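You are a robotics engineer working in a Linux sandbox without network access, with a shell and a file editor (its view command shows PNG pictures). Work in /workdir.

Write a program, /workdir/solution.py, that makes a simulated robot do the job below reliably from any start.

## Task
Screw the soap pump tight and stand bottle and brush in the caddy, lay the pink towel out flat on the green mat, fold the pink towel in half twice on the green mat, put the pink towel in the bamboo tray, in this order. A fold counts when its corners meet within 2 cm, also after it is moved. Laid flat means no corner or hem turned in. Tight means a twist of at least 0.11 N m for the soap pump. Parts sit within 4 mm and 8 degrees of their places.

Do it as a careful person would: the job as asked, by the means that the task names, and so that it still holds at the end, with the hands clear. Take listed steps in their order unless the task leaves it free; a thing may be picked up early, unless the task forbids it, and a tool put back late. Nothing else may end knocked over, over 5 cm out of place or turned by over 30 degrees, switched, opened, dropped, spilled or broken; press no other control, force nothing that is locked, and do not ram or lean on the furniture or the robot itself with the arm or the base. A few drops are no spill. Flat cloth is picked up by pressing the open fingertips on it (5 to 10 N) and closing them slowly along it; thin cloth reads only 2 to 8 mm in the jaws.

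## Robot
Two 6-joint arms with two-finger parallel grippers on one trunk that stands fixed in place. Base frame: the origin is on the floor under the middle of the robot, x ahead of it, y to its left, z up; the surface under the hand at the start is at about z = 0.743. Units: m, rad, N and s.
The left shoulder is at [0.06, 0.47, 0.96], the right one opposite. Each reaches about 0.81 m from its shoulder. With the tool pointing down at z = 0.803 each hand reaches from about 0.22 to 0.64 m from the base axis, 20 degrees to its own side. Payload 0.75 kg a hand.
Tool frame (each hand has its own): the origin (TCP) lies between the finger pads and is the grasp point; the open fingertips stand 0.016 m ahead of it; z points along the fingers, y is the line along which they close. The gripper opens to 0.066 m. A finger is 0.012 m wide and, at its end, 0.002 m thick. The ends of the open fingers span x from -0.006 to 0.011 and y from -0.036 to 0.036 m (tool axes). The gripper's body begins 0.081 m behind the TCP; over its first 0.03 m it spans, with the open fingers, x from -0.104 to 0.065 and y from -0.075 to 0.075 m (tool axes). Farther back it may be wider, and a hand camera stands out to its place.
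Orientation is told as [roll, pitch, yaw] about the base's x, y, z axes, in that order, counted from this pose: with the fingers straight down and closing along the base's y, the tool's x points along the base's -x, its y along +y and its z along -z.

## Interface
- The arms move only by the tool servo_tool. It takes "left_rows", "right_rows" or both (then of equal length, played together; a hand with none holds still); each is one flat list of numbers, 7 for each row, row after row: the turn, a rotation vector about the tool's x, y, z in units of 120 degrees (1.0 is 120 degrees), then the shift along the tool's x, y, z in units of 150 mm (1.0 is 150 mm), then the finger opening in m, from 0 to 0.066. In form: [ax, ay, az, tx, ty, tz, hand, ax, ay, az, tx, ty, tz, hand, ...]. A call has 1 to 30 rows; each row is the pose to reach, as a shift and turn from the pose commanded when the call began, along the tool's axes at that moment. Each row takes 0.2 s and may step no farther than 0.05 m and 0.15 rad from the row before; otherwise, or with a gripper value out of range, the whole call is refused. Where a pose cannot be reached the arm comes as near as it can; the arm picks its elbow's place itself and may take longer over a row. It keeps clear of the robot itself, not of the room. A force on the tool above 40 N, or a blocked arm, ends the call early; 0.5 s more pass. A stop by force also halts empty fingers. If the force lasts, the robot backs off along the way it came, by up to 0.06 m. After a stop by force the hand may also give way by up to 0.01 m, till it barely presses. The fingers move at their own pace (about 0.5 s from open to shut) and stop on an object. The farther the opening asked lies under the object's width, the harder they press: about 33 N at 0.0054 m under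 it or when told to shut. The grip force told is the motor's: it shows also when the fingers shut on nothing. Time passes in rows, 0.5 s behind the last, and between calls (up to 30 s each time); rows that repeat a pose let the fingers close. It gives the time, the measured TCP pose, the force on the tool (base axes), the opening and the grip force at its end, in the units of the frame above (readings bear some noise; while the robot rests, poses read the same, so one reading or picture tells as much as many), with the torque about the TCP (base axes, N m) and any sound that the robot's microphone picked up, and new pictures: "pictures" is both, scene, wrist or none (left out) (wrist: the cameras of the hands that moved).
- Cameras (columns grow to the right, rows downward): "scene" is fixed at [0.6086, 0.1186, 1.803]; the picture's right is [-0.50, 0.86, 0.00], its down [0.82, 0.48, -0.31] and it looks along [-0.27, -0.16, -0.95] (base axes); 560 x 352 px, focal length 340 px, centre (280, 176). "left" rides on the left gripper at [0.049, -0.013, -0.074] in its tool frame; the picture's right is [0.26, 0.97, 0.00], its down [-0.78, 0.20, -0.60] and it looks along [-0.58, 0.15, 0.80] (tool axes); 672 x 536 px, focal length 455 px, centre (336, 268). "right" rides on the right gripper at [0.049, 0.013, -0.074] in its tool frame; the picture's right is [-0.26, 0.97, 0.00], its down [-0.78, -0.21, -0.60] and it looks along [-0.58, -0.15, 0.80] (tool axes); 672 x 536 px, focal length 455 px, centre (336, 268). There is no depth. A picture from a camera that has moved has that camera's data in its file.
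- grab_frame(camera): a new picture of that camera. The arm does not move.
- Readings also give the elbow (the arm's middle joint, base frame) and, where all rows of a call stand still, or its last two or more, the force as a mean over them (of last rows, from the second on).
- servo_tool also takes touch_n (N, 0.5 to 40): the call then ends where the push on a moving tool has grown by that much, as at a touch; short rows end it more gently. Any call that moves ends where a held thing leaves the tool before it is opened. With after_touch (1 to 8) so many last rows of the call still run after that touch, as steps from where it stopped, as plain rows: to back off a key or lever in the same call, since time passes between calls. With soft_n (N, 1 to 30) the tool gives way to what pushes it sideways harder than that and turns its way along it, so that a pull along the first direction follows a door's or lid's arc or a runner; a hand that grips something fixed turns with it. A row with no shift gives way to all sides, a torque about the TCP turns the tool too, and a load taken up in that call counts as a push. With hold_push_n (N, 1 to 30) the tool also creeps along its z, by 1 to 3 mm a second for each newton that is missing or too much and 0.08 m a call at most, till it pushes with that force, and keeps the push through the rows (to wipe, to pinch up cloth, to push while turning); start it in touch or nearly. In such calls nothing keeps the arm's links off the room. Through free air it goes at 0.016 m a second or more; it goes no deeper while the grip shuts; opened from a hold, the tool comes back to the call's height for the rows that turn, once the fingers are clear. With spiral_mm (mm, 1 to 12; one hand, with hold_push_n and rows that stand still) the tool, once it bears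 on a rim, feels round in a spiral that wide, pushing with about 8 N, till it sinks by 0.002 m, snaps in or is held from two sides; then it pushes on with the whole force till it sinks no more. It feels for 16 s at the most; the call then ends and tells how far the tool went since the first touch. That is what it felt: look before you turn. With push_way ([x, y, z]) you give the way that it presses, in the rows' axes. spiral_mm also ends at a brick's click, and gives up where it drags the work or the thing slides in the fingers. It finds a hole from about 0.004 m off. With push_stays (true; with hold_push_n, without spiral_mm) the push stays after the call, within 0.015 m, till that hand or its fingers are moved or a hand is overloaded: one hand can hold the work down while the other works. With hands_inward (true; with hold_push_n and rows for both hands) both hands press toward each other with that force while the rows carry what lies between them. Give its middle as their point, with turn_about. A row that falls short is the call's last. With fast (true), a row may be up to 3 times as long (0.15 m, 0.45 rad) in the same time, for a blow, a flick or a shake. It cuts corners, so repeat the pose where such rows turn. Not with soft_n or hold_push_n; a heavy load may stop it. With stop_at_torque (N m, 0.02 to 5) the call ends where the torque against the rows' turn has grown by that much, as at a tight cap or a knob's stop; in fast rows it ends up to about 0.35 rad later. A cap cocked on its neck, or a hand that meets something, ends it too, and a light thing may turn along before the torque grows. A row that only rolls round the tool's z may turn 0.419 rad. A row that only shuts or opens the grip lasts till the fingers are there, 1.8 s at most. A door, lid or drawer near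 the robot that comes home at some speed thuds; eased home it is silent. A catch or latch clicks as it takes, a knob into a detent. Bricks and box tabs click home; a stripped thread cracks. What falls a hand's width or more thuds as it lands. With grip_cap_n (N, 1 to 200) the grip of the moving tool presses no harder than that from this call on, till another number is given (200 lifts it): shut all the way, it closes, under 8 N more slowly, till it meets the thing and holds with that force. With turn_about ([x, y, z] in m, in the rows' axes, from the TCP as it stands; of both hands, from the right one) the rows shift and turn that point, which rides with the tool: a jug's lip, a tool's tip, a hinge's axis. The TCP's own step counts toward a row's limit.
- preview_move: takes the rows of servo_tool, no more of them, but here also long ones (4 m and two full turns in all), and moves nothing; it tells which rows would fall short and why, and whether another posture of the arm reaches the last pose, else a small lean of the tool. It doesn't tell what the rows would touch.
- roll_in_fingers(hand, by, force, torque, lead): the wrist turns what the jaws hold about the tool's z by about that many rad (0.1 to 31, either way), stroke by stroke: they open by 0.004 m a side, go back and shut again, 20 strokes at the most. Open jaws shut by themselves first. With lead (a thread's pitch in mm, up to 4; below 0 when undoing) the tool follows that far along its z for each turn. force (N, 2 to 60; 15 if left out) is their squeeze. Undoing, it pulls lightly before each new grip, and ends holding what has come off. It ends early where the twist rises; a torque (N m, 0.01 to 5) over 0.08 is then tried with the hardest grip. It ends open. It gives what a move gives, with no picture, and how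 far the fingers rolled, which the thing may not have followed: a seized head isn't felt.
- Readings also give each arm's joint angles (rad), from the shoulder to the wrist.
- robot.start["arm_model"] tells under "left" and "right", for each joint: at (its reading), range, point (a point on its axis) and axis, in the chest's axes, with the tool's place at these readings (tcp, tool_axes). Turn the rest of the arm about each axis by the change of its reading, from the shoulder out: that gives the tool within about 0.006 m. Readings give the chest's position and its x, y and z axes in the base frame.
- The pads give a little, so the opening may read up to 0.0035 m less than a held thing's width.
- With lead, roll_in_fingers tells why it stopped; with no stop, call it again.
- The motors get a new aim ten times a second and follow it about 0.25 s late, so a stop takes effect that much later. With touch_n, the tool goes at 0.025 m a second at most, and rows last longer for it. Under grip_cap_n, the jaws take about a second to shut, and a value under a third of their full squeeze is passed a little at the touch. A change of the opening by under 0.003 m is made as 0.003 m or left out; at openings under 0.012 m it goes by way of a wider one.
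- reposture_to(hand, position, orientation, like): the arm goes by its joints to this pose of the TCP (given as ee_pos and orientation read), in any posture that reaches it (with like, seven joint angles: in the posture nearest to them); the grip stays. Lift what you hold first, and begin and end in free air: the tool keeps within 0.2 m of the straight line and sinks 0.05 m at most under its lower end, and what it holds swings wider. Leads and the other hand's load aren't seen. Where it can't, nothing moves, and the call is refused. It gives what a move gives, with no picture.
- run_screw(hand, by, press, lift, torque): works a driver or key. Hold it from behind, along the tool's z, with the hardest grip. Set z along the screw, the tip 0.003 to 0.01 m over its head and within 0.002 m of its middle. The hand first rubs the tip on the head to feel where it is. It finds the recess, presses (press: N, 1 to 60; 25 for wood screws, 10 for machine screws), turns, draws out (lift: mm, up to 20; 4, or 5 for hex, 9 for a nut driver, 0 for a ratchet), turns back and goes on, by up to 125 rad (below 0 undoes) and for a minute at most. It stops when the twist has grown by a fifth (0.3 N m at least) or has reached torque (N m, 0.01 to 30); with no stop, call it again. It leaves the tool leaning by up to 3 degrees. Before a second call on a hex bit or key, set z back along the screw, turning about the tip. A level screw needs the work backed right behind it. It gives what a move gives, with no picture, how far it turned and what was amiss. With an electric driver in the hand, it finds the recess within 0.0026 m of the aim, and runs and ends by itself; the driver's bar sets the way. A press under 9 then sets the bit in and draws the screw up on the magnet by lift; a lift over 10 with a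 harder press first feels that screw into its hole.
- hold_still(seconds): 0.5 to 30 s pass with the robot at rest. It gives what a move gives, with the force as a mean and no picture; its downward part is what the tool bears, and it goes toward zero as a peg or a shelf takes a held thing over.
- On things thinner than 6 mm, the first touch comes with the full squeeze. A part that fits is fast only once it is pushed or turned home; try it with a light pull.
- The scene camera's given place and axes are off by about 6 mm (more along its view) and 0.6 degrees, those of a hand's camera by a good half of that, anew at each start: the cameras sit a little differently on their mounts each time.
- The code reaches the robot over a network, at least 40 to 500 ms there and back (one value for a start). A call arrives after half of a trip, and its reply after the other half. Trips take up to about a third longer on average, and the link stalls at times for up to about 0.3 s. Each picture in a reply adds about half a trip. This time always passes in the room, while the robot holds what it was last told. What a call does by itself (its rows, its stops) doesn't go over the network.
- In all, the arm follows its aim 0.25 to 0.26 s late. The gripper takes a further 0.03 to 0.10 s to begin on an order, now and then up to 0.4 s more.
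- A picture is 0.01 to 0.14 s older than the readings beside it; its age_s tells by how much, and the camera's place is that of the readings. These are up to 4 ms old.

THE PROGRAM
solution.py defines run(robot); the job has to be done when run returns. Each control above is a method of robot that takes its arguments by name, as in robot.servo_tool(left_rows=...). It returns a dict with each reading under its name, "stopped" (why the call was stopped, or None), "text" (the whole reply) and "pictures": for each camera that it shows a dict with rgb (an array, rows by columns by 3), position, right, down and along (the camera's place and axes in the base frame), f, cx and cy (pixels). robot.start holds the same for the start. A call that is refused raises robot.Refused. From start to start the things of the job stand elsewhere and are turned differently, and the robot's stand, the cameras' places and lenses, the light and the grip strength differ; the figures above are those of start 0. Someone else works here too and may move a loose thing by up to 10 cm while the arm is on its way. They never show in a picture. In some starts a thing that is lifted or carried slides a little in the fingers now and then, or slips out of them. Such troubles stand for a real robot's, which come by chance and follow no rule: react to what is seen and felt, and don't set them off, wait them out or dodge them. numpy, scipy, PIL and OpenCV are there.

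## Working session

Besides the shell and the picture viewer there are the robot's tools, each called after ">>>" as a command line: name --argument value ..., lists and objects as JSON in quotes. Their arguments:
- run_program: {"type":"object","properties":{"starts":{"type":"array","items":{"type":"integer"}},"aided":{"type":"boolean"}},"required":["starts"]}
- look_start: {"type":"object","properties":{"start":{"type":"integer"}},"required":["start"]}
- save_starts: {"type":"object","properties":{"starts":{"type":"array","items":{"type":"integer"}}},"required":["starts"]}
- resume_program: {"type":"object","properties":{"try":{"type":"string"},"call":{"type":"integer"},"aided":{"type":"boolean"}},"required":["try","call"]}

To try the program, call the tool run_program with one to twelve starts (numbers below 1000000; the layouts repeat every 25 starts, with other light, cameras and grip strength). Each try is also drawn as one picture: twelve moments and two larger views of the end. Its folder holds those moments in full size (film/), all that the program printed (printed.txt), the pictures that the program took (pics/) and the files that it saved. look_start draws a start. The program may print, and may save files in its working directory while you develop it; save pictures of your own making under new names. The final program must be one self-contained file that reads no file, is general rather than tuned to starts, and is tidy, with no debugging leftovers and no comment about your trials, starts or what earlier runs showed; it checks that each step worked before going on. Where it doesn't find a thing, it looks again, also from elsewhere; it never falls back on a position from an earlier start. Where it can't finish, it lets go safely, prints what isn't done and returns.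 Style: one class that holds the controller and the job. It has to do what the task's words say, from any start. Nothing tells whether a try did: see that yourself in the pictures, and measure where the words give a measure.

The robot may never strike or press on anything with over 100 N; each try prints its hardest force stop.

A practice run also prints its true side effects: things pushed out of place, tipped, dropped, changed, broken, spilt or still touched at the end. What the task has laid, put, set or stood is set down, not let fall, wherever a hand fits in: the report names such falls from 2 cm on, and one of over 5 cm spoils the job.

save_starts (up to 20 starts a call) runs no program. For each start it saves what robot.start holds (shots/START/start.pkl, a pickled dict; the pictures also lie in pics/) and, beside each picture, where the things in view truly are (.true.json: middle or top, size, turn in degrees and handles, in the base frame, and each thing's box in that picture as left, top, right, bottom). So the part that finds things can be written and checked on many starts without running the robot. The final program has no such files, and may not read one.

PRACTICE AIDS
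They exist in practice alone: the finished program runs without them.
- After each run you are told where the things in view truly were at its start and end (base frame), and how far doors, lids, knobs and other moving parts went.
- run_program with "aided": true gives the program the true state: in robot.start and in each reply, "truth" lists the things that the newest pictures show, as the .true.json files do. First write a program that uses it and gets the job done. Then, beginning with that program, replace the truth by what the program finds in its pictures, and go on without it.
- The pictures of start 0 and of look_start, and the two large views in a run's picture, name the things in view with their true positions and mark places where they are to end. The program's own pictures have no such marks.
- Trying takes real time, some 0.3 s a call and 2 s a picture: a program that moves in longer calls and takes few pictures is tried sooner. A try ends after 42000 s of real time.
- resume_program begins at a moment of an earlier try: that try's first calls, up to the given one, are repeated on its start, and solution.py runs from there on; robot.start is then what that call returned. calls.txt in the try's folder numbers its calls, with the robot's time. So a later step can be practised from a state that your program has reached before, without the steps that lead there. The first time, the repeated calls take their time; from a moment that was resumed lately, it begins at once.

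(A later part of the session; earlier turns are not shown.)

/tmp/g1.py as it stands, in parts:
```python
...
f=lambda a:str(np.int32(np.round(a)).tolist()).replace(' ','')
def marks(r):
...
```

View /workdir/dev/m1.png

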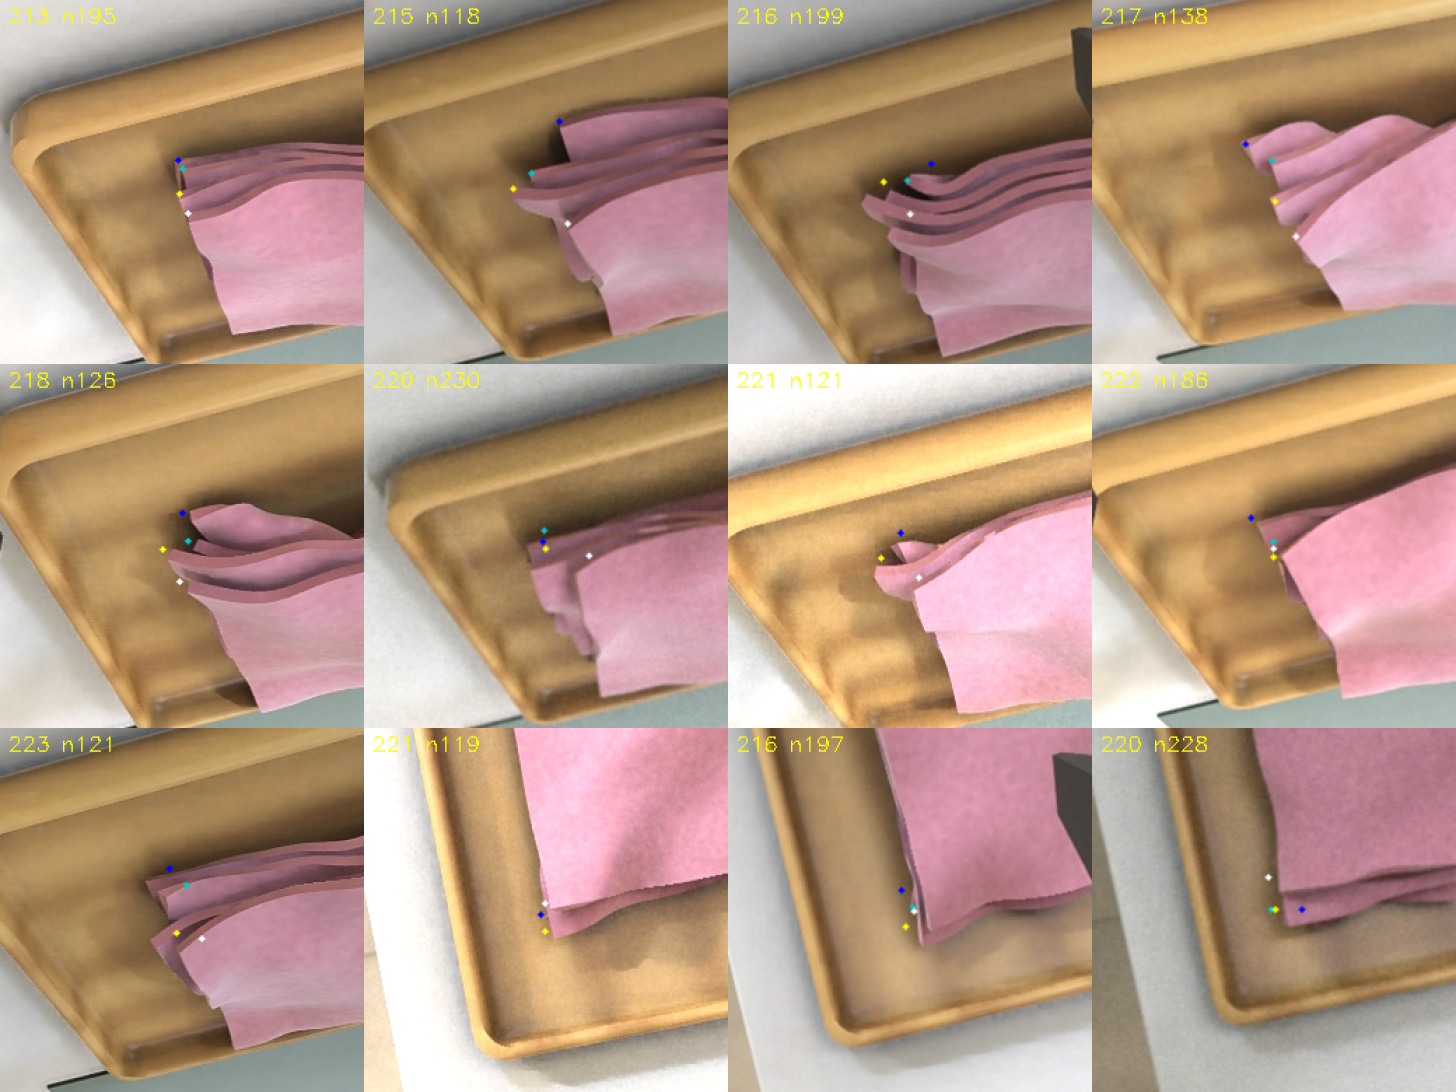

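```bash
cd /workdir; cat > /tmp/n1.py <<'E'
import sys; sys.path.insert(0,'/tmp')
from g1 import *
for run in sys.argv[1:]:
  for r in sorted(glob.glob('/workdir/runs/%s_*'%run)):
    M=marks(r); order=None
    for i,m in enumerate(M):
        if m[0]=='order':
            order=ast.literal_eval(m[2]); laid=M[i-1][2]
            seq={}
            for x in M[i:]:
                if x[0] in('flat','shut','lifted','check') and x[0] not in seq: seq[x[0]]=x
                if x[0] in('FOLD1','check'): break
            if len(seq)<4: continue
            s=r[-3:]+' '+laid.ljust(8)
            F=seq['flat'][2][order]
            s+=' len %3.0f %3.0f wid %3.0f %3.0f |'%(F[2,0]-F[3,0],F[1,0]-F[0,0],F[3,1]-F[0,1],F[2,1]-F[1,1])
            for h,t,b in (('left',2,3),('right',1,0)):
                S,L,C=(seq[k] for k in('shut','lifted','check'))
                s+=' %s tip-c0 %-9s c-tip %-12s w%4.1f base %-7s err %-12s|'%(h[0],f((S[3][h]-F[t])[:2]),f(L[2][order][t]-L[3][h]),L[4][h],f((C[2][order][b]-F[b])[:2]),f(C[2][order][t]-C[2][order][b]))
            print(s)
E
python3 /tmp/n1.py 025 027
```

```text
100 flat1 time 321.6 len 285 291 wid 423 438 | l tip-c0 [-50,-20] c-tip [5,14,-3]    w 9.6 base [1,5]   err [-4,-12,9]  | r tip-c0 [-50,16]  c-tip [5,-11,-2]   w 6.3 base [5,-4]  err [3,6,21]    |
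101 flat0 time 140.2 len 292 294 wid 419 438 | l tip-c0 [-45,-17] c-tip [4,7,1]      w 6.5 base [14,8]  err [-4,-25,19] | r tip-c0 [-49,21]  c-tip [5,-23,-2]   w 6.8 base [1,-2]  err [2,-1,7]    |
101 flat1 time 406.1 len 294 291 wid 419 435 | l tip-c0 [-48,-15] c-tip [5,11,2]     w 6.8 base [11,6]  err [-5,-18,20] | r tip-c0 [-43,22]  c-tip [3,-16,2]    w 7.2 base [13,-8] err [-1,3,21]   |
102 flat0 time 170.4 len 290 291 wid 434 426 | l tip-c0 [-44,-17] c-tip [0,15,1]     w 3.8 base [9,1]   err [-2,-10,11] | r tip-c0 [-44,21]  c-tip [-5,-20,4]   w 4.5 base [3,1]   err [8,-6,13]   |
103 flat1 time 427.9 len 290 295 wid 435 427 | l tip-c0 [-47,-20] c-tip [5,17,4]     w 4.9 base [6,0]   err [-7,-9,8]   | r tip-c0 [-54,25]  c-tip [4,-22,11]   w 6.3 base [6,0]   err [-1,-6,6]   |
104 flat0 time 201.3 len 290 288 wid 425 437 | l tip-c0 [-46,-26] c-tip [1,20,-2]    w 7.2 base [6,4]   err [-5,-19,19] | r tip-c0 [-45,11]  c-tip [6,-2,17]    w 4.8 base [3,-3]  err [-3,-2,5]   |
105 flat0 time 227.5 len 290 293 wid 425 438 | l tip-c0 [-53,-19] c-tip [8,15,-3]    w 6.5 base [6,6]   err [-8,-13,11] | r tip-c0 [-51,24]  c-tip [7,-18,5]    w 5.6 base [8,-5]  err [-2,5,17]   |
119 flat1 time 214.8 len 290 296 wid 437 426 | l tip-c0 [-46,-19] c-tip [2,17,3]     w 6.1 base [9,1]   err [1,-12,11]  | r tip-c0 [-46,16]  c-tip [3,-14,1]    w 4.2 base [10,3]  err [3,-3,16]   |
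120 flat0 time 239.4 len 292 287 wid 423 437 | l tip-c0 [-47,-15] c-tip [0,10,-2]    w 7.0 base [5,4]   err [0,-15,20]  | r tip-c0 [-42,21]  c-tip [-2,-16,1]   w 8.6 base [1,-5]  err [5,6,18]    |
121 flat0 time 139.8 len 293 294 wid 414 435 | l tip-c0 [-42,-16] c-tip [0,6,14]     w 6.7 base [5,4]   err [-5,-10,3]  | r tip-c0 [-48,16]  c-tip [-1,-13,8]   w 4.8 base [1,-3]  err [0,3,7]     |
121 flat1 time 478.2 len 288 282 wid 406 436 | l tip-c0 [-45,-14] c-tip [1,12,-1]    w 7.4 base [1,1]   err [3,-5,16]   | r tip-c0 [-43,19]  c-tip [-1,-13,2]   w 8.6 base [-3,-14] err [10,-5,14]  |
122 flat0 time 184.4 len 296 290 wid 426 440 | l tip-c0 [-50,-16] c-tip [6,12,-1]    w 8.7 base [10,4]  err [-10,-17,14]| r tip-c0 [-48,29]  c-tip [5,-20,5]    w 4.0 base [7,-6]  err [0,1,15]    |
123 flat0 time 300.9 len 290 289 wid 425 438 | l tip-c0 [-43,-20] c-tip [-2,15,0]    w 8.3 base [2,2]   err [2,-9,18]   | r tip-c0 [-41,21]  c-tip [-5,-17,1]   w 8.8 base [0,-3]  err [10,-4,18]  |
124 flat0 time 112.6 len 293 288 wid 417 437 | l tip-c0 [-43,-22] c-tip [-2,11,7]    w 5.1 base [3,4]   err [1,-21,15]  | r tip-c0 [-48,18]  c-tip [9,-14,8]    w 6.6 base [0,-2]  err [9,2,11]    |
124 flat1 time 513.8 len 293 294 wid 435 424 | l tip-c0 [-45,-20] c-tip [-2,17,0]    w 5.9 base [7,0]   err [3,-13,22]  | r tip-c0 [-43,11]  c-tip [6,-8,1]     w 6.6 base [9,1]   err [13,-4,14]  |
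213 0.97 -1  len 290 283 wid 425 437 | l tip-c0 [-45,-21] c-tip [1,14,-2]    w 6.5 base [5,6]   err [-5,-18,19] | r tip-c0 [-43,20]  c-tip [1,-16,1]    w 8.6 base [-3,-2] err [11,-4,20]  |
215 0.97 -1  len 289 293 wid 411 438 | l tip-c0 [-48,-20] c-tip [4,15,1]     w 6.5 base [7,6]   err [-5,-6,10]  | r tip-c0 [-49,23]  c-tip [4,-15,-1]   w 6.2 base [3,-7]  err [-1,-6,16]  |
215 0.98 1   len 284 292 wid 436 428 | l tip-c0 [-52,-21] c-tip [3,13,3]     w 4.0 base [13,0]  err [-15,-16,16]| r tip-c0 [-47,21]  c-tip [2,-13,2]    w 7.4 base [16,0]  err [-10,11,16] |
216 0.97 -1  len 288 289 wid 425 437 | l tip-c0 [-41,-14] c-tip [0,12,1]     w 4.0 base [-2,2]  err [17,-3,17]  | r tip-c0 [-37,22]  c-tip [-6,-14,-2]  w 4.0 base [0,-1]  err [12,-1,23]  |
216 0.99 -1  len 291 292 wid 428 438 | l tip-c0 [-44,-17] c-tip [0,8,0]      w 4.8 base [6,3]   err [0,-10,20]  | r tip-c0 [-41,25]  c-tip [0,-26,-2]   w 8.6 base [4,-3]  err [-2,-5,15]  |
217 0.98 -1  len 290 293 wid 416 435 | l tip-c0 [-38,-27] c-tip [-5,19,4]    w 4.0 base [4,4]   err [3,-8,19]   | r tip-c0 [-45,23]  c-tip [-2,-7,0]    w 4.3 base [4,-5]  err [5,4,20]    |
218 0.99 1   len 292 293 wid 436 430 | l tip-c0 [-55,-20] c-tip [6,18,2]     w 7.8 base [13,-1] err [-16,-11,13]| r tip-c0 [-52,20]  c-tip [4,-19,5]    w 3.9 base [5,0]   err [8,-5,14]   |
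220 0.99 1   len 288 294 wid 435 425 | l tip-c0 [-47,-13] c-tip [-1,9,1]     w 4.0 base [10,1]  err [-21,-17,13]| r tip-c0 [-42,21]  c-tip [-2,-20,5]   w 3.6 base [6,2]   err [11,-5,19]  |
220 0.98 -1  len 294 293 wid 425 438 | l tip-c0 [-39,-18] c-tip [0,14,4]     w 4.8 base [11,6]  err [-2,-9,18]  | r tip-c0 [-42,24]  c-tip [-2,-13,16]  w 4.4 base [3,-3]  err [-1,5,6]    |
221 0.99 -1  len 294 293 wid 428 438 | l tip-c0 [-39,-25] c-tip [1,20,2]     w 3.9 base [5,3]   err [1,-3,14]   | r tip-c0 [-46,22]  c-tip [1,-16,-1]   w 6.9 base [8,-4]  err [-9,3,15]   |
222 0.98 -1  len 295 290 wid 426 438 | l tip-c0 [-48,-19] c-tip [5,13,-1]    w 8.0 base [8,6]   err [-1,-7,13]  | r tip-c0 [-49,17]  c-tip [4,-15,0]    w 6.4 base [4,-2]  err [-6,7,5]    |
222 0.98 1   len 291 293 wid 436 423 | l tip-c0 [-45,-19] c-tip [5,13,0]     w 5.0 base [15,0]  err [2,-6,17]   | r tip-c0 [-57,16]  c-tip [5,-15,1]    w 8.6 base [8,1]   err [0,7,14]    |
223 0.97 -1  len 289 289 wid 411 436 | l tip-c0 [-40,-17] c-tip [0,8,16]     w 6.2 base [5,7]   err [0,-7,4]    | r tip-c0 [-40,18]  c-tip [-7,-14,0]   w 8.4 base [5,-7]  err [2,0,19]    |
224 1.0 -1   len 292 291 wid 427 439 | l tip-c0 [-46,-27] c-tip [-3,12,-2]   w 3.8 base [10,6]  err [-7,-12,13] | r tip-c0 [-50,21]  c-tip [2,-20,-12]  w 6.5 base [-2,-1] err [4,-13,6]   |
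224 0.99 -1  len 293 286 wid 429 439 | l tip-c0 [-48,-23] c-tip [-3,14,2]    w 4.9 base [4,3]   err [0,-15,20]  | r tip-c0 [-50,16]  c-tip [13,-15,-3]  w 5.3 base [-1,0]  err [24,-10,24] |
```

```bash
cd /workdir; for s in 215 218 220 224; do echo "== $s"; awk '/RETRY/{p=1} p' runs/027_start$s/log.txt | grep -E "heap|press|length|RETRY|sheet|flap|FLAT|stop|left [0-9]|right [0-9]" | cut -c1-190 | head -42; done
```

```text
== 215
[554.9] RETRY RuntimeError('the corners of the folded towel have shifted') ['put_towel_away', 'stow', 'stow', 'check_stowed']
[565.8] sheet [ 350. -385.  743.] [224.2 161.6] area 0.264 [1.84 1.8  1.64 1.83] [np.False_, np.False_] False
[568.4] heap 0 [ 370. -344.    0.]
[572.5] press [-2.2] rise [-3.3] [[0.7, -0.0, 1.0]]
[573.4] press [-2.] rise [-5.5] [[0.8, -0.1, 1.2]]
[574.2] press [-0.6] rise [-7.5] [[0.8, -0.3, 2.6]]
[604.9] length 194 width 3.4
[700.0] length 368 width 2.5
[741.4] length 461 width 0.0
[756.3] length 463 width 0.3
[763.3] RETRY RuntimeError('the towel slipped from the fingers') ['put_towel_away', 'spread_towel', 'shake_out', 'take_diagonal', 'side_by_side']
[775.8] sheet [394.1  -7.9 743. ] [169.1 365.1] area 0.390 [2.17 2.22 2.21 2.53] [np.False_, np.False_] False
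[780.2] heap 0 [ 412.2 -169.2    0. ]
[784.3] press [0.4] rise [-4.] [[2.2, -0.1, 4.3]]
[812.4] length 431 width 2.5
[840.8] length 458 width 2.5
[858.5] flap right [ 338. -138.    0.] [ 0.9675  0.2528 -0.    ]
[862.6] press [1.8] rise [-3.8] [[4.3, 4.5, 5.6]]
[883.7] sheet [388.7 -34.3 743. ] [303.7 433.9] area 0.996 [2.07 1.64 1.73 1.77] [False, True] False
[891.6] press [-2.1 -1.7] rise [-5.2 -4.9] [[6.3, 2.0, 3.1], [2.5, -0.2, 3.2]]
[892.5] press [-0.2 -0.2] rise [-7.3 -6.6] [[6.4, 1.8, 5.0], [3.7, 0.5, 4.7]]
[913.7] sheet [397. -24. 743.] [299.  438.4] area 0.999 [1.79 1.72 1.64 1.76] [True, True] True
[913.7] FLAT 0.98 1
[922.3] press [-2.  -1.5] rise [-5.6 -5.2] [[-0.1, 4.4, 3.6], [-3.1, -4.9, 3.7]]
[923.1] press [-0.  -0.3] rise [-7.5 -6.7] [[1.1, 3.6, 5.5], [-2.7, -4.8, 4.9]]
[937.8] gap left 185 [[257.2, 178.7, 752.0], [256.1, 194.8, 752.0], [267.0, 193.8, 752.0], [1.1, 16.2], [-9.8, 15.2], 18.9]
[937.8] gap right 186 [[264.4, -229.7, 752.0], [263.1, -241.0, 752.0], [267.0, -241.2, 752.0], [1.3, 11.3], [-2.6, 11.5], 11.6]
[946.6] press [-0.5] rise [-3.3] [[-1.0, 1.8, 2.8]]
[973.2] gap right 194 [[275.1, -73.4, 761.0], [246.8, -84.0, 761.0], [250.3, -81.0, 761.0], [10.6, 28.3], [7.6, 24.8], 29.3]
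[973.2] RETRY RuntimeError('the corners of the folded towel lie 29 mm apart') ['put_towel_away', 'fold_across', 'fold_across', 'check_fold']
[986.1] sheet [317.7  26.9 743. ] [163.4 226. ] area 0.268 [1.73 1.66 1.71 1.82] [np.False_, np.False_] False
[990.5] heap 0 [356. -36.   0.]
[994.6] press [-3.8] rise [-5.1] [[0.0, 0.1, 1.3]]
[995.4] press [-2.7] rise [-8.9] [[-0.2, -0.4, 2.4]]
[996.3] press [-0.7] rise [-11.6] [[-0.1, 0.1, 4.4]]
== 218
[578.8] RETRY RuntimeError('the corners of the folded towel have shifted') ['put_towel_away', 'stow', 'stow', 'check_stowed']
[589.2] sheet [ 402.5 -335.1  743. ] [215.8 166.9] area 0.250 [1.69 1.74 1.8  1.8 ] [np.False_, np.False_] False
[591.8] heap 0 [ 384. -288.    0.]
[595.5] press [-1.6] rise [-3.3] [[-0.7, 5.1, 1.7]]
[596.2] press [-0.9] rise [-4.8] [[-0.6, 5.4, 2.3]]
[625.8] length 202 width 3.4
[716.0] length 394 width 2.2
[743.1] length 459 width 2.2
[746.9] left 18 at [458.6 -84.5 942.2] err [  96.9 -231.4 -174.3] F [0.6, -1.3, -6.7] w 2.2 out of reach
[746.9] right 18 at [ 373.2 -143.1 1172.1] err [11.6  3.8 55.6] F [1.2, 0.8, 2.6] w 2.2 out of reach
[746.9] RETRY RuntimeError('the towel slipped from the fingers') ['put_towel_away', 'spread_towel', 'shake_out', 'take_diagonal', 'side_by_side']
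[749.0] left 77 at [ 470.4 -101.1  988.2] err [  8.9 -13.4  33.2] F [3.5, -6.1, -0.1] w 2.2 out of reach
[749.0] right 77 at [ 375.4 -144.8 1169.8] err [ 1.4 -2.4 -2.3] F [-5.2, -5.0, -10.3] w 2.2 out of reach
[750.0] left 370 at [ 472.7 -108.1 1011.6] err [  44.7 -279.8  202.1] F [-1.0, -2.4, -6.2] w 2.2 out of reach
[750.0] right 370 at [ 377.9 -145.8 1167.2] err [-50.6 -63.6 357.7] F [7.8, 8.5, 8.8] w 2.2 out of reach
[751.3] left 7 at [ 473.  -110.6 1018.1] err [-26.6 -21.5   6.5] F [-3.0, -1.9, -6.2] w 13.2 out of reach
[751.3] right 7 at [ 384.3 -151.6 1169.3] err [-22.5  10.2   2.1] F [-10.4, -9.4, -12.1] w 13.2 out of reach
[752.5] left 65 at [ 475.5 -111.9 1027.5] err [0.5 1.3 5.4] F [-1.5, -0.5, -5.1] w 66.1 out of reach
[752.5] right 65 at [ 386.4 -153.9 1171.5] err [ 1.5 -3.1  2.2] F [-11.8, -9.2, -11.5] w 66.1 out of reach
[753.4] left 39 at [ 477.9 -109.7 1034.8] err [ 206.7 -695.2  -43.6] F [-7.7, -9.2, -7.2] w 66.1 out of reach
[753.4] right 15 at [ 407.3 -191.1 1164.4] err [136.1 394.1  86.1] F [12.4, 10.2, 10.4] w 66.1 out of reach
[764.3] sheet [ 498.2 -132.3  743. ] [211.4 257.9] area 0.288 [1.3  1.23 1.77 2.74] [np.False_, np.False_] False
[767.8] heap 0 [ 399.5 -221.8    0. ]
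[771.3] press [13.4] rise [-3.3] [[2.4, 2.0, 16.7]]
[779.7] heap 1 [ 408. -196.    0.]
[783.2] press [-3.6] rise [-3.6] [[0.0, 0.1, -0.0]]
[784.0] press [-3.8] rise [-7.3] [[1.0, 0.7, -0.2]]
[784.7] press [-4.1] rise [-11.1] [[0.8, 0.7, -0.5]]
[785.5] press [-2.4] rise [-15.2] [[0.5, 1.0, 1.2]]
[817.0] length 436 width 0.3
[821.9] RETRY RuntimeError('the towel slipped from the fingers') ['put_towel_away', 'spread_towel', 'shake_out', 'take_diagonal', 'side_by_side']
[834.0] sheet [475.4  27.9 743. ] [203.6 361.9] area 0.416 [1.23 2.4  2.65 1.8 ] [np.False_, np.False_] False
[838.4] heap 0 [ 444.4 -148.1    0. ]
[842.3] press [-1.5] rise [-4.6] [[0.4, 0.8, 3.2]]
[874.2] length 411 width 0.8
[898.4] length 423 width 3.4
[922.4] length 448 width 0.3
[951.1] length 430 width 5.9
== 220
[184.8] RETRY RuntimeError('the soap pump does not go into its place') ['screw_on_pump', 'put_on_pump', 'seat']
[308.6] stroke 2.83 [311.5  31.7 861.9] 30.4 stopped in row 16 (left hand): the torque grew by the amount asked; the commanded pose is 
[319.1] stroke 0.06 [309.3  32.  858.9] 30.4 stopped in row 2 (left hand): the torque grew by the amount asked; the commanded pose is n
[329.3] right 25 at [ 525.5 -339.6  978.8] err [254.3 245.6 -99.7] F [1.0, -2.6, -4.3] w 65.6 out of reach
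[417.7] sheet [ 583.8 -294.   743. ] [142.1 246.7] area 0.187 [1.76 1.32 1.57 1.14] [np.False_, np.False_] False
[420.4] heap 0 [ 575.6 -195.1    0. ]
[425.4] press [2.3] rise [-6.] [[1.1, 2.4, 8.3]]
[454.3] length 487 width 2.0
[485.4] length 399 width 2.8
[510.6] length 459 width 1.6
[527.5] flap left [337.3  82.    0. ] [ 0.9435 -0.3314 -0.    ]
[531.5] press [-0.6] rise [-4.6] [[-3.1, 2.4, 4.0]]
[552.1] sheet [401.4 -10.7 743. ] [295.8 434.4] area 0.955 [1.48 1.71 1.69 1.74] [True, True] False
[559.5] press [-1.3 -0.7] rise [-5.1 -5.2] [[0.1, -0.4, 3.8], [-0.5, 1.4, 4.5]]
[579.5] sheet [396.3 -22.5 743. ] [304.4 440.6] area 1.009 [1.76 1.77 1.59 1.72] [True, True] True
[579.5] FLAT 0.98 1
[587.3] press [-0.5  2.8] rise [-5.6 -5.3] [[5.4, 1.0, 5.1], [7.7, 4.5, 8.1]]
[596.7] RETRY RuntimeError("the towel's corners could not be picked up") ['put_towel_away', 'fold_long', 'fold_long', 'lift_edge']
[610.8] sheet [396.8 -23.7 743. ] [304.1 439. ] area 1.011 [1.76 1.8  1.7  1.69] [True, True] True
[610.8] FLAT 0.99 1
[618.5] press [-1.1 -0.9] rise [-5.5 -5.3] [[-1.3, 0.6, 4.4], [2.7, 2.8, 4.4]]
[633.1] gap left 151 [[245.1, 173.7, 752.0], [245.0, 186.3, 752.0], [261.0, 189.9, 752.0], [0.0, 12.6], [-16.0, 16.0], 20.4]
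[633.1] gap right 152 [[276.4, -247.9, 752.0], [266.3, -248.0, 752.0], [265.0, -245.1, 752.0], [10.0, 0.0], [11.3, -2.9], 10.5]
[641.1] press [-0.4] rise [-3.3] [[0.0, 0.0, 2.8]]
[667.2] gap right 160 [[270.7, -59.1, 761.0], [243.4, -71.7, 761.0], [245.0, -63.7, 761.0], [12.6, 27.3], [4.6, 25.7], 30.1]
[667.2] RETRY RuntimeError('the corners of the folded towel lie 30 mm apart') ['put_towel_away', 'fold_across', 'fold_across', 'check_fold']
[679.4] sheet [317.6  44.  743. ] [162.4 230. ] area 0.276 [1.9  1.71 1.84 1.77] [np.False_, np.False_] False
[684.1] heap 0 [354. -22.   0.]
[688.0] press [-3.7] rise [-5.3] [[0.8, -1.0, 1.6]]
[688.9] press [-3.5] rise [-9.1] [[-0.1, -0.9, 1.8]]
[689.7] press [-1.2] rise [-12.6] [[0.4, -0.1, 4.1]]
[722.1] length 435 width 2.4
[746.7] length 458 width 2.4
[764.2] flap left [310.  60.   0.] [ 0.9764 -0.2158 -0.    ]
[767.7] press [-0.3] rise [-4.6] [[-1.4, 0.6, 4.2]]
[788.5] sheet [394.7 -17.  743. ] [304.4 432.5] area 0.987 [1.63 1.75 1.76 1.77] [True, True] False
[796.0] press [-1.3 -0.8] rise [-5.3 -4.9] [[-0.6, -0.9, 4.0], [-3.1, -0.6, 4.1]]
[816.1] sheet [392.7 -19.1 743. ] [297.5 438.2] area 0.989 [1.76 1.75 1.62 1.69] [True, True] False
[823.1] press [-0.8 -1.5] rise [-3.3 -3.3] [[-1.1, -0.1, 2.4], [0.2, 1.1, 1.8]]
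[823.9] press [-0.  0.] rise [-4.1 -4.7] [[-1.1, -0.1, 3.2], [0.4, 1.1, 3.3]]
[844.3] sheet [401.7 -26.1 743. ] [302.6 441.3] area 1.018 [1.72 1.64 1.71 1.77] [True, True] True
[844.3] FLAT 0.98 -1
== 224
[605.4] RETRY RuntimeError('the corners of the folded towel lie 22 mm apart') ['put_towel_away', 'fold_across', 'fold_across', 'check_fold']
[620.5] sheet [311.1  32.7 743. ] [160.8 235.8] area 0.279 [1.68 1.89 1.91 1.83] [np.False_, np.False_] False
[625.9] heap 0 [344. -28.   0.]
[630.7] press [-4.8] rise [-5.1] [[-2.9, 1.1, 0.3]]
[631.7] press [-2.3] rise [-9.9] [[-2.5, 1.5, 2.8]]
[632.7] press [-1.] rise [-12.2] [[-2.4, 1.4, 4.1]]
[669.7] length 388 width 2.3
[697.4] length 454 width 2.7
[725.5] length 447 width 2.3
[754.6] length 455 width 4.6
[782.8] length 391 width 2.3
[811.0] length 457 width 2.3
[831.1] flap left [312.7  86.    0. ] [ 0.9204 -0.3909 -0.    ]
[835.9] press [2.] rise [-4.3] [[0.1, -1.1, 6.2]]
[860.6] sheet [384.  -10.3 743. ] [281.  436.6] area 0.920 [1.47 2.11 1.67 1.67] [False, True] False
[869.5] press [-0.2  1.7] rise [-4.9 -4.9] [[0.3, -0.2, 4.7], [2.5, 15.5, 6.6]]
[893.3] sheet [407.8 -22.1 743. ] [290.8 440.1] area 0.933 [1.67 1.76 1.55 1.63] [True, True] False
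[901.9] press [-0.5 -1.9] rise [-3.3 -3.3] [[0.9, 0.1, 2.7], [0.9, -0.1, 1.4]]
[903.1] press [0.  0.1] rise [-3.8 -5.1] [[1.0, 0.3, 3.3], [2.1, 0.4, 3.3]]
[926.9] sheet [404.5 -27.7 743. ] [301.9 439.5] area 1.011 [1.67 1.72 1.7  1.73] [True, True] True
[926.9] FLAT 0.99 -1
[936.3] press [-0.2  1.9] rise [-5.5 -5.1] [[1.7, -1.1, 5.3], [7.1, 6.7, 7.0]]
[953.3] gap left 180 [[256.7, 171.6, 752.0], [255.9, 187.0, 752.0], [256.9, 184.9, 752.0], [0.5, 15.4], [-0.5, 13.3], 15.4]
[953.3] gap right 181 [[293.8, -254.5, 752.0], [255.3, -255.8, 752.0], [265.7, -250.0, 752.0], [38.5, 0.5], [28.0, -5.1], 38.8]
[953.3] RETRY RuntimeError('the corners of the folded towel lie 39 mm apart') ['put_towel_away', 'fold_long', 'fold_long', 'check_fold']
[971.6] sheet [330.5 -33.9 743. ] [154.7 450.6] area 0.522 [1.84 1.79 1.74 1.76] [np.False_, np.False_] False
[976.3] heap 0 [ 362. -200.    0.]
[980.8] press [-3.] rise [-3.3] [[-0.2, 0.9, 0.2]]
[981.8] press [-1.7] rise [-6.3] [[0.0, 0.9, 1.5]]
[982.8] press [-0.2] rise [-8.] [[0.5, 0.8, 3.1]]
[1018.4] length 420 width 2.7
[1047.0] length 480 width 2.7
```

```bash
cd /workdir; cut -c1-200 runs/027_start214/log.txt | head -70; echo; cut -c1-220 runs/027_start219/log.txt | head -24; cat runs/027_start219/calls.txt | sed -n 20,48p | cut -c1-260
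```

```text
[  0.0] STACK (0.0, 10)
[ 29.8]   see caddy [339.2, 375.9, 740.0] tilt 0 err [-0.8, 2.9, -0.0] q 0.00 
[ 29.8]   see soap bottle [707.7, 301.4, 740.0] tilt 0 err [-0.3, 2.4, -0.0] q 0.00 
[ 29.8]   see brush [278.2, 482.0, 740.0] tilt 0 err [-0.8, 4.0, -0.0] q 0.00 
[ 29.8]   see soap pump [467.5, 432.4, 759.5] tilt 103 err [0.1, 4.1, 0.5] q 0.00 
[ 34.3]   see soap bottle [706.2, 302.9, 740.0] tilt 0 err [-1.8, 3.9, -0.0] q 0.00 
[ 37.4]   see soap bottle [707.7, 302.7, 740.0] tilt 0 err [-0.3, 3.7, -0.0] q 0.86 
[ 38.4]   see soap bottle [707.1, 302.4, 740.0] tilt 0 err [-0.9, 3.4, -0.0] q 0.93 
[ 41.2]   see soap bottle [706.2, 302.8, 740.8] tilt 0 err [-1.8, 3.7, 0.8] q 0.95 
[ 45.0] grip soap bottle 48.0 [31.   0.8 52. ]
[ 60.4]   see soap pump [467.8, 429.8, 759.5] tilt 103 err [-0.5, 1.4, 0.4] q 0.00 
[ 65.4]   see soap pump [466.8, 431.2, 759.5] tilt 103 err [-1.2, 2.9, 0.4] q 0.99 
[ 66.4]   see soap pump [466.4, 430.9, 759.5] tilt 103 err [-1.5, 2.5, 0.4] q 0.98 
[ 69.0]   see soap pump [466.2, 431.1, 759.0] tilt 103 err [-1.7, 2.8, -0.0] q 0.92 
[ 74.8] grip soap pump 30.8 [12.7 -0.6  4.9]
[ 87.9]   see soap pump [329.4, 194.2, 762.5] tilt 103 err [-0.4, 1.0, 0.5] q 0.00 
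[ 92.9]   see soap pump [328.7, 194.9, 762.4] tilt 103 err [-1.1, 1.7, 0.4] q 0.81 
[ 97.4] grip soap pump 30.8 [12.3 -0.1 13.9]
[111.1]   see soap pump [446.8, 112.2, 743.0] tilt 0 err [-0.5, 1.1, 0.5] q 0.00 
[115.9]   see soap pump NONE
[120.4]   see soap pump [407.2, 30.0, 743.0] tilt 0 err [-0.1, 0.9, 0.5] q 0.00 
[120.4] RETRY RuntimeError('there is no room to hold the soap pump') ['screw_on_pump', 'put_on_pump', 'take', '<lambda>', 'collar_grip']
[120.4] TOWEL [[637, -324, 743], [690, -237, 743], [624, -107, 744], [676, -242, 811]] 0.18 0.822 tips [[382, 176, 952], [272, -587, 1066]] [66.0, 66.0]
[124.1]   see soap bottle [311.2, 27.1, 743.0] tilt 0 err [0.2, 0.1, 0.0] q 0.00 
[125.7]   see soap pump [406.2, 30.3, 743.0] tilt 0 err [-1.1, 1.2, 0.5] q 0.00 
[125.7] RETRY RuntimeError('there is no room to hold the soap pump') ['screw_on_pump', 'put_on_pump', 'take', '<lambda>', 'collar_grip']
[125.7] TOWEL [[637, -324, 743], [690, -237, 743], [624, -107, 744], [676, -242, 811]] 0.18 0.822 tips [[350, 107, 951], [272, -587, 1066]] [66.0, 66.0]
[129.3]   see soap bottle [312.0, 26.6, 743.0] tilt 0 err [1.0, -0.4, 0.0] q 0.00 
[130.9]   see soap pump [406.0, 30.2, 743.0] tilt 0 err [-1.3, 1.1, 0.5] q 0.00 
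[130.9] RETRY RuntimeError('there is no room to hold the soap pump') ['screw_on_pump', 'put_on_pump', 'take', '<lambda>', 'collar_grip']
[130.9] TOWEL [[637, -324, 743], [690, -237, 743], [624, -107, 744], [676, -242, 811]] 0.18 0.822 tips [[350, 105, 952], [272, -587, 1065]] [66.0, 66.0]
[134.5]   see soap bottle [311.6, 27.5, 743.0] tilt 0 err [0.6, 0.5, 0.0] q 0.00 
[136.1]   see soap pump [406.3, 30.4, 743.0] tilt 0 err [-1.0, 1.3, 0.5] q 0.00 
[136.1] RETRY RuntimeError('there is no room to hold the soap pump') ['screw_on_pump', 'put_on_pump', 'take', '<lambda>', 'collar_grip']
[136.1] TOWEL [[637, -324, 743], [690, -237, 743], [624, -107, 744], [676, -242, 811]] 0.18 0.822 tips [[351, 105, 953], [272, -587, 1065]] [66.0, 66.0]

[  0.0] STACK (-0.28, 10)
[ 31.6]   see caddy [345.6, 371.8, 740.0] tilt 0 err [2.6, -1.2, 0.0] q 0.00 
[ 31.6]   see soap bottle [571.7, 348.7, 740.0] tilt 0 err [4.7, -7.3, 0.0] q 0.00 
[ 31.6]   see brush [479.6, 398.6, 740.0] tilt 0 err [0.6, -1.4, -0.0] q 0.00 
[ 31.6]   see soap pump [653.3, 310.0, 759.5] tilt 103 err [1.9, -3.7, 0.5] q 0.00 
[ 35.9]   see soap bottle [568.2, 353.7, 740.0] tilt 0 err [1.2, -2.3, -0.0] q 0.00 
[ 38.6]   see soap bottle [567.8, 353.4, 740.0] tilt 0 err [0.9, -2.6, -0.0] q 0.90 
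[ 39.7]   see soap bottle [566.8, 353.3, 740.0] tilt 0 err [-0.2, -2.7, -0.0] q 0.86 
[ 42.7]   see soap bottle [568.6, 353.7, 738.9] tilt 0 err [1.7, -2.3, -1.1] q 0.86 
[ 46.6] grip soap bottle 47.9 [ 2.4  0.8 60.6]
[ 49.6] left 20 at [478.2 233.9 821.7] err [167.1 206.    3. ] F [6.8, -3.3, 1.7] w 8.3 stopped in row 9 (left hand): the held thing left the tool; the commanded pose is now the measured one
[ 49.6] RETRY RuntimeError('the soap bottle slipped from the fingers') ['screw_on_pump', 'put_on_pump', 'fetch_bottle', 'put_down', 'carry', 'check_hold']
[ 49.6] TOWEL [[643, -334, 743], [724, -270, 743], [697, -122, 743], [691, -294, 807]] 0.18 0.823 tips [[475, 235, 805], [265, -586, 1064]] [8.3, 66.0]
[ 57.3]   see soap bottle NONE
[ 60.7]   see soap bottle [528.2, 219.0, 743.0] tilt 0 err [14.2, -42.0, 29.0] q 0.00 
[ 64.2]   see soap bottle NONE
[ 66.6]   see soap bottle NONE
[ 68.1]   see soap bottle NONE
[ 70.3]   see soap bottle NONE
[ 72.2]   see soap bottle NONE
[ 74.2]   see soap bottle NONE
[ 75.9]   see soap bottle NONE
[ 77.9]   see soap bottle NONE
[ 79.6]   see soap bottle NONE
20 31.7 s grab_frame
21 32.6 s grab_frame
22 35.9 s servo_tool
23 36.1 s grab_frame
24 37.5 s servo_tool
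25 38.6 s servo_tool
26 38.7 s grab_frame
27 39.7 s servo_tool
28 39.9 s grab_frame
29 40.9 s servo_tool
30 42.7 s servo_tool
31 42.9 s grab_frame
32 43.9 s servo_tool
33 46.6 s servo_tool
34 49.6 s servo_tool
35 49.8 s grab_frame
36 51.5 s servo_tool
37 53.0 s servo_tool
38 54.0 s servo_tool
39 55.5 s servo_tool
40 56.4 s reposture_to
41 57.3 s servo_tool
42 57.4 s grab_frame
43 60.7 s servo_tool
44 60.8 s grab_frame
45 64.2 s servo_tool
46 64.4 s grab_frame
47 66.6 s servo_tool
48 66.8 s grab_frame
```

```bash
cd /workdir; for s in 213 220; do echo == $s; awk '/state on/{exit} {print}' runs/027_start$s/log.txt | grep -E "settled|sunk|true|RETRY|grip " | cut -c1-210; done; grep -l "slipped\|left the tool" runs/*/log.txt | head -40; grep -h "RETRY\|FAIL" runs/02[0-7]*/log.txt | grep -v towel | cut -c1-150
```

```text
== 213
[ 43.9] grip soap bottle 47.5 [ 2.2 -1.1 59.4]
[ 71.9] grip soap pump 30.8 [13.2 -2.1  8.3]
[ 97.3] grip soap pump 31.0 [13.6 -0.  13.2]
[123.9] grip soap pump 31.2 [-0.7 -0.2 20.4]
[147.3] settled [ 0.2  0.1 -0.3]
[147.3]   true (' pump', [317, 28, 876], 58.0, 0) ('ottle', [310, 31, 797], 179.0, 0) F [-2.3, 2.7, -5.5] T [-0.12, -0.1, -0.03]
[150.5] sunk [-1.   1.4 -1.6]
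[150.5]   true (' pump', [318, 26, 872], 58.0, 2) ('ottle', [310, 31, 797], 179.0, 0) F [2.0, -1.7, 12.9] T [0.39, 0.27, 0.01]
[156.2] settled [ 0.2 -0.4 -0.1]
[156.2]   true (' pump', [317, 28, 875], 58.0, 2) ('ottle', [310, 31, 797], 179.0, 0) F [0.1, 0.9, -5.9] T [-0.21, -0.06, 0.01]
[159.4] sunk [-0.3  3.3 -3.6]
[159.4]   true (' pump', [320, 24, 870], 57.0, 10) ('ottle', [310, 31, 797], 179.0, 0) F [3.0, -3.8, 11.0] T [0.07, 0.01, 0.02]
[166.4] settled [-1.4 -0.2 -1.4]
[166.4]   true (' pump', [318, 27, 870], 57.0, 11) ('ottle', [310, 31, 797], 179.0, 0) F [1.6, -5.5, -5.4] T [-0.23, -0.05, 0.02]
[169.5] sunk [ 1.4  1.5 -1.9]
[169.5]   true (' pump', [320, 25, 867], 56.0, 15) ('ottle', [310, 31, 797], 179.0, 0) F [-0.1, -3.6, 12.4] T [0.29, 0.31, 0.0]
[177.0] settled [ 0.  -0.1  0.5]
[177.0]   true (' pump', [322, 25, 869], 56.0, 16) ('ottle', [310, 31, 797], 179.0, 0) F [-1.8, 3.4, 5.1] T [-0.32, -0.12, 0.03]
[180.1] sunk [-0.3  3.1 -0.2]
[180.1]   true (' pump', [324, 21, 861], 51.0, 36) ('ottle', [310, 31, 797], 179.0, 0) F [1.7, -5.3, 17.5] T [0.3, 0.21, 0.08]
[187.3] settled [-1.9  0.7 -0.5]
[187.3]   true (' pump', [320, 28, 866], 51.0, 35) ('ottle', [305, 34, 798], 179.0, 3) F [-1.5, -2.9, 0.8] T [0.1, 0.1, 0.03]
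[190.4] sunk [-0.5  1.4 -0.4]
[190.4]   true (' pump', [321, 26, 862], 51.0, 34) ('ottle', [306, 33, 798], 179.0, 3) F [-0.2, -6.1, 19.0] T [0.27, 0.24, 0.12]
[196.9] settled [-0.   0.2  1.7]
[196.9]   true (' pump', [317, 28, 872], 49.0, 23) ('ottle', [306, 33, 798], 179.0, 2) F [3.1, -4.4, 4.5] T [0.23, 0.01, -0.01]
[201.0] sunk [0.8 1.5 0.9]
[201.0]   true (' pump', [318, 25, 864], 48.0, 25) ('ottle', [306, 32, 797], 179.0, 1) F [4.8, -9.5, 23.5] T [0.3, 0.2, 0.02]
[201.0] RETRY RuntimeError('the soap pump does not go into its place') ['screw_on_pump', 'put_on_pump', 'seat']
[238.4] grip soap pump 31.2 [-0.6  0.4 20.1]
[258.7] settled [ 0.2  0.3 -0.9]
[258.7]   true (' pump', [314, 30, 874], 59.0, 0) ('ottle', [306, 32, 797], 178.0, 0) F [1.1, -3.3, 3.7] T [0.23, 0.09, -0.02]
[261.9] sunk [-0.8  1.1 -2.3]
[261.9]   true (' pump', [316, 28, 871], 59.0, 5) ('ottle', [306, 32, 797], 178.0, 0) F [2.9, -4.1, 14.5] T [0.25, 0.3, -0.03]
[265.8] settled [ 0.2  0.3 -1.4]
[265.8]   true (' pump', [315, 29, 872], 59.0, 5) ('ottle', [306, 32, 797], 178.0, 0) F [-7.1, 12.6, -1.1] T [-0.21, -0.15, 0.01]
[268.9] sunk [-0.5  1.7 -3.5]
[268.9]   true (' pump', [317, 27, 869], 59.0, 11) ('ottle', [306, 32, 797], 178.0, 0) F [6.3, -7.4, 16.7] T [0.34, 0.19, 0.02]
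[272.0] settled [-0.1  0.1 -0.7]
[272.0]   true (' pump', [316, 29, 870], 59.0, 12) ('ottle', [306, 32, 797], 178.0, 0) F [0.0, -1.0, 3.5] T [0.08, 0.08, 0.03]
[276.1] sunk [2.4 0.5 3.7]
[276.1]   true (' pump', [312, 29, 866], 63.0, 0) ('ottle', [307, 31, 797], 179.0, 0) F [2.3, -6.5, 18.3] T [0.49, 0.29, 0.14]
== 220
[ 43.0] grip soap bottle 47.6 [ 2.9  0.3 60.5]
[ 71.4] grip soap pump 30.8 [12.4 -0.1  5. ]
[ 92.5] grip soap pump 30.8 [13.6  0.1 12. ]
[117.5] grip soap pump 31.2 [ 0.3 -0.5 22.9]
[139.7] settled [ 0.  -0.2  1.9]
[139.7]   true (' pump', [314, 25, 878], 57.0, 0) ('ottle', [308, 29, 797], 38.0, 0) F [2.7, -5.7, -4.5] T [0.19, 0.16, 0.0]
[142.8] sunk [-0.5  1.1 -3.5]
[142.8]   true (' pump', [316, 24, 871], 57.0, 5) ('ottle', [308, 29, 797], 38.0, 0) F [2.0, -2.9, 12.6] T [0.27, 0.31, -0.06]
[149.8] settled [-0.  -0.8 -0.1]
[149.8]   true (' pump', [316, 24, 872], 57.0, 5) ('ottle', [308, 29, 797], 38.0, 0) F [7.6, -12.7, -0.4] T [0.28, 0.1, 0.02]
[152.9] sunk [-1.   1.8 -0.3]
[152.9]   true (' pump', [318, 23, 867], 57.0, 16) ('ottle', [308, 29, 797], 38.0, 0) F [0.5, -1.3, 11.5] T [0.39, 0.19, 0.0]
[159.6] settled [-0.5 -0.2 -0.3]
[159.6]   true (' pump', [317, 24, 868], 57.0, 17) ('ottle', [308, 29, 797], 38.0, 0) F [7.6, -16.7, -1.9] T [0.17, 0.22, 0.07]
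[161.7] sunk [ 1.5  0.7 -3.8]
[161.7]   true (' pump', [318, 23, 867], 57.0, 16) ('ottle', [308, 29, 797], 38.0, 0) F [-0.1, -3.2, 14.7] T [0.24, 0.1, 0.0]
[168.7] settled [-2.1  0.3 -0.2]
[168.7]   true (' pump', [318, 24, 868], 57.0, 17) ('ottle', [308, 29, 797], 38.0, 1) F [-2.1, 4.7, -5.4] T [-0.3, -0.12, 0.09]
[170.8] sunk [ 0.1  2.  -3.8]
[170.8]   true (' pump', [320, 22, 867], 56.0, 18) ('ottle', [308, 29, 797], 38.0, 1) F [-1.2, -2.7, 15.8] T [0.41, 0.18, -0.02]
[177.7] settled [ 0.8 -0.7  1.1]
[177.7]   true (' pump', [321, 24, 870], 57.0, 17) ('ottle', [308, 29, 797], 38.0, 1) F [2.2, -2.6, 6.1] T [-0.04, 0.06, -0.02]
[179.8] sunk [ 0.5  0.8 -3.4]
[179.8]   true (' pump', [319, 23, 867], 56.0, 16) ('ottle', [308, 29, 797], 38.0, 1) F [4.1, -9.7, 17.8] T [0.29, 0.12, -0.04]
[182.7] settled [-0.1  0.4 -1.4]
[182.7]   true (' pump', [318, 23, 867], 56.0, 16) ('ottle', [308, 29, 797], 38.0, 1) F [0.2, -0.6, 6.5] T [0.34, 0.14, -0.03]
[184.8] sunk [ 0.7  1.  -3.6]
[184.8]   true (' pump', [319, 23, 867], 57.0, 17) ('ottle', [308, 29, 797], 38.0, 0) F [3.8, -7.0, 17.8] T [0.45, 0.15, -0.06]
[184.8] RETRY RuntimeError('the soap pump does not go into its place') ['screw_on_pump', 'put_on_pump', 'seat']
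[222.9] grip soap pump 31.2 [-0.2 -0.7 19.7]
[247.0] settled [ 0.   0.5 -0.7]
[247.0]   true (' pump', [314, 26, 874], 57.0, 1) ('ottle', [308, 29, 797], 38.0, 0) F [-3.2, 6.1, -5.2] T [-0.23, -0.18, -0.03]
[250.0] sunk [ 0.7  2.  -3.5]
[250.0]   true (' pump', [317, 23, 869], 55.0, 11) ('ottle', [308, 29, 797], 38.0, 0) F [4.0, -6.2, 10.9] T [0.38, 0.19, 0.01]
[254.0] settled [-0.1 -0.5 -0.6]
[254.0]   true (' pump', [317, 24, 870], 55.0, 11) ('ottle', [308, 29, 797], 38.0, 0) F [-6.5, 12.4, 0.1] T [-0.2, -0.16, -0.05]
[257.0] sunk [ 0.3  2.1 -2.4]
[257.0]   true (' pump', [318, 22, 867], 54.0, 17) ('ottle', [308, 29, 797], 37.0, 0) F [3.0, -7.8, 18.2] T [0.49, 0.06, 0.0]
[263.5] settled [-0.3 -0.  -0.7]
[263.5]   true (' pump', [317, 24, 868], 54.0, 18) ('ottle', [307, 30, 797], 38.0, 1) F [7.1, -14.1, -1.0] T [0.21, 0.19, 0.04]
[266.6] sunk [1.6 0.  2.3]
[266.6]   true (' pump', [313, 26, 866], 49.0, 1) ('ottle', [307, 30, 797], 38.0, 1) F [-1.4, -0.3, 14.7] T [0.4, 0.18, 0.01]
runs/016_start0/log.txt
runs/016_start36/log.txt
runs/017_start100/log.txt
runs/017_start102/log.txt
runs/017_start103/log.txt
runs/017_start104/log.txt
runs/017_start105/log.txt
runs/017_start106/log.txt
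runs/017_start107/log.txt
runs/020_start104/log.txt
runs/020_start105/log.txt
runs/021_start106/log.txt
runs/021_start4/log.txt
runs/022_start110/log.txt
runs/022_start111/log.txt
runs/022_start112/log.txt
runs/022_start114/log.txt
runs/022_start116/log.txt
runs/022_start118/log.txt
runs/022_start12/log.txt
runs/023_start107/log.txt
runs/023_start109/log.txt
runs/023_start111/log.txt
runs/024_start107/log.txt
runs/024_start109/log.txt
runs/024_start110/log.txt
runs/024_start112/log.txt
runs/024_start116/log.txt
runs/025_start100/log.txt
runs/025_start102/log.txt
runs/025_start119/log.txt
runs/025_start120/log.txt
runs/025_start122/log.txt
runs/027_start215/log.txt
runs/027_start218/log.txt
runs/027_start219/log.txt
[283.1] RETRY the way of the brush was blocked
[308.9] RETRY the caddy is not where it was
[359.6] RETRY the brush could not be approached
[389.4] RETRY the brush could not be approached
[391.0] FAIL the brush could not be approached
[374.1] RETRY the caddy was not found
[407.5] RETRY the caddy was not found
[440.1] RETRY the caddy was not found
[472.9] RETRY the caddy was not found
[475.2] FAIL the caddy was not found
[ 57.7] RETRY the soap bottle could not be approached
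[ 90.6] RETRY the soap bottle could not be approached
[122.9] RETRY the soap bottle could not be approached
[154.0] RETRY the soap bottle could not be approached
[157.0] FAIL the soap bottle could not be approached
[281.0] RETRY the brush slipped from the fingers
[308.1] RETRY the brush was not found
[332.4] RETRY the brush was not found
[357.2] RETRY the brush was not found
[358.7] FAIL the brush was not found
[332.9] RETRY the tray was not found
[487.1] RETRY spoilt
[471.6] RETRY spoilt
[383.8] RETRY spoilt
[316.7] RETRY too far off
[409.5] RETRY spoilt
[443.8] RETRY spoilt
[488.9] RETRY too far off
[346.6] RETRY spoilt
[369.3] RETRY too far off
[458.4] RETRY spoilt
[240.0] RETRY spoilt
[348.2] RETRY spoilt
[249.8] RETRY spoilt
[620.0] RETRY spoilt
[201.0] RETRY RuntimeError('the soap pump does not go into its place') ['screw_on_pump', 'put_on_pump', 'seat']
[120.4] RETRY RuntimeError('there is no room to hold the soap pump') ['screw_on_pump', 'put_on_pump', 'take', '<lambda>', 'collar_grip']
[125.7] RETRY RuntimeError('there is no room to hold the soap pump') ['screw_on_pump', 'put_on_pump', 'take', '<lambda>', 'collar_grip']
[130.9] RETRY RuntimeError('there is no room to hold the soap pump') ['screw_on_pump', 'put_on_pump', 'take', '<lambda>', 'collar_grip']
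[136.1] RETRY RuntimeError('there is no room to hold the soap pump') ['screw_on_pump', 'put_on_pump', 'take', '<lambda>', 'collar_grip']
[ 49.6] RETRY RuntimeError('the soap bottle slipped from the fingers') ['screw_on_pump', 'put_on_pump', 'fetch_bottle', 'put_down', 'carry', 'check_ho
[ 79.6] RETRY RuntimeError('the soap bottle was not found') ['screw_on_pump', 'put_on_pump', 'locate']
[105.7] RETRY RuntimeError('the soap bottle was not found') ['screw_on_pump', 'put_on_pump', 'locate']
[132.6] RETRY RuntimeError('the soap bottle was not found') ['screw_on_pump', 'put_on_pump', 'locate']
[184.8] RETRY RuntimeError('the soap pump does not go into its place') ['screw_on_pump', 'put_on_pump', 'seat']
```

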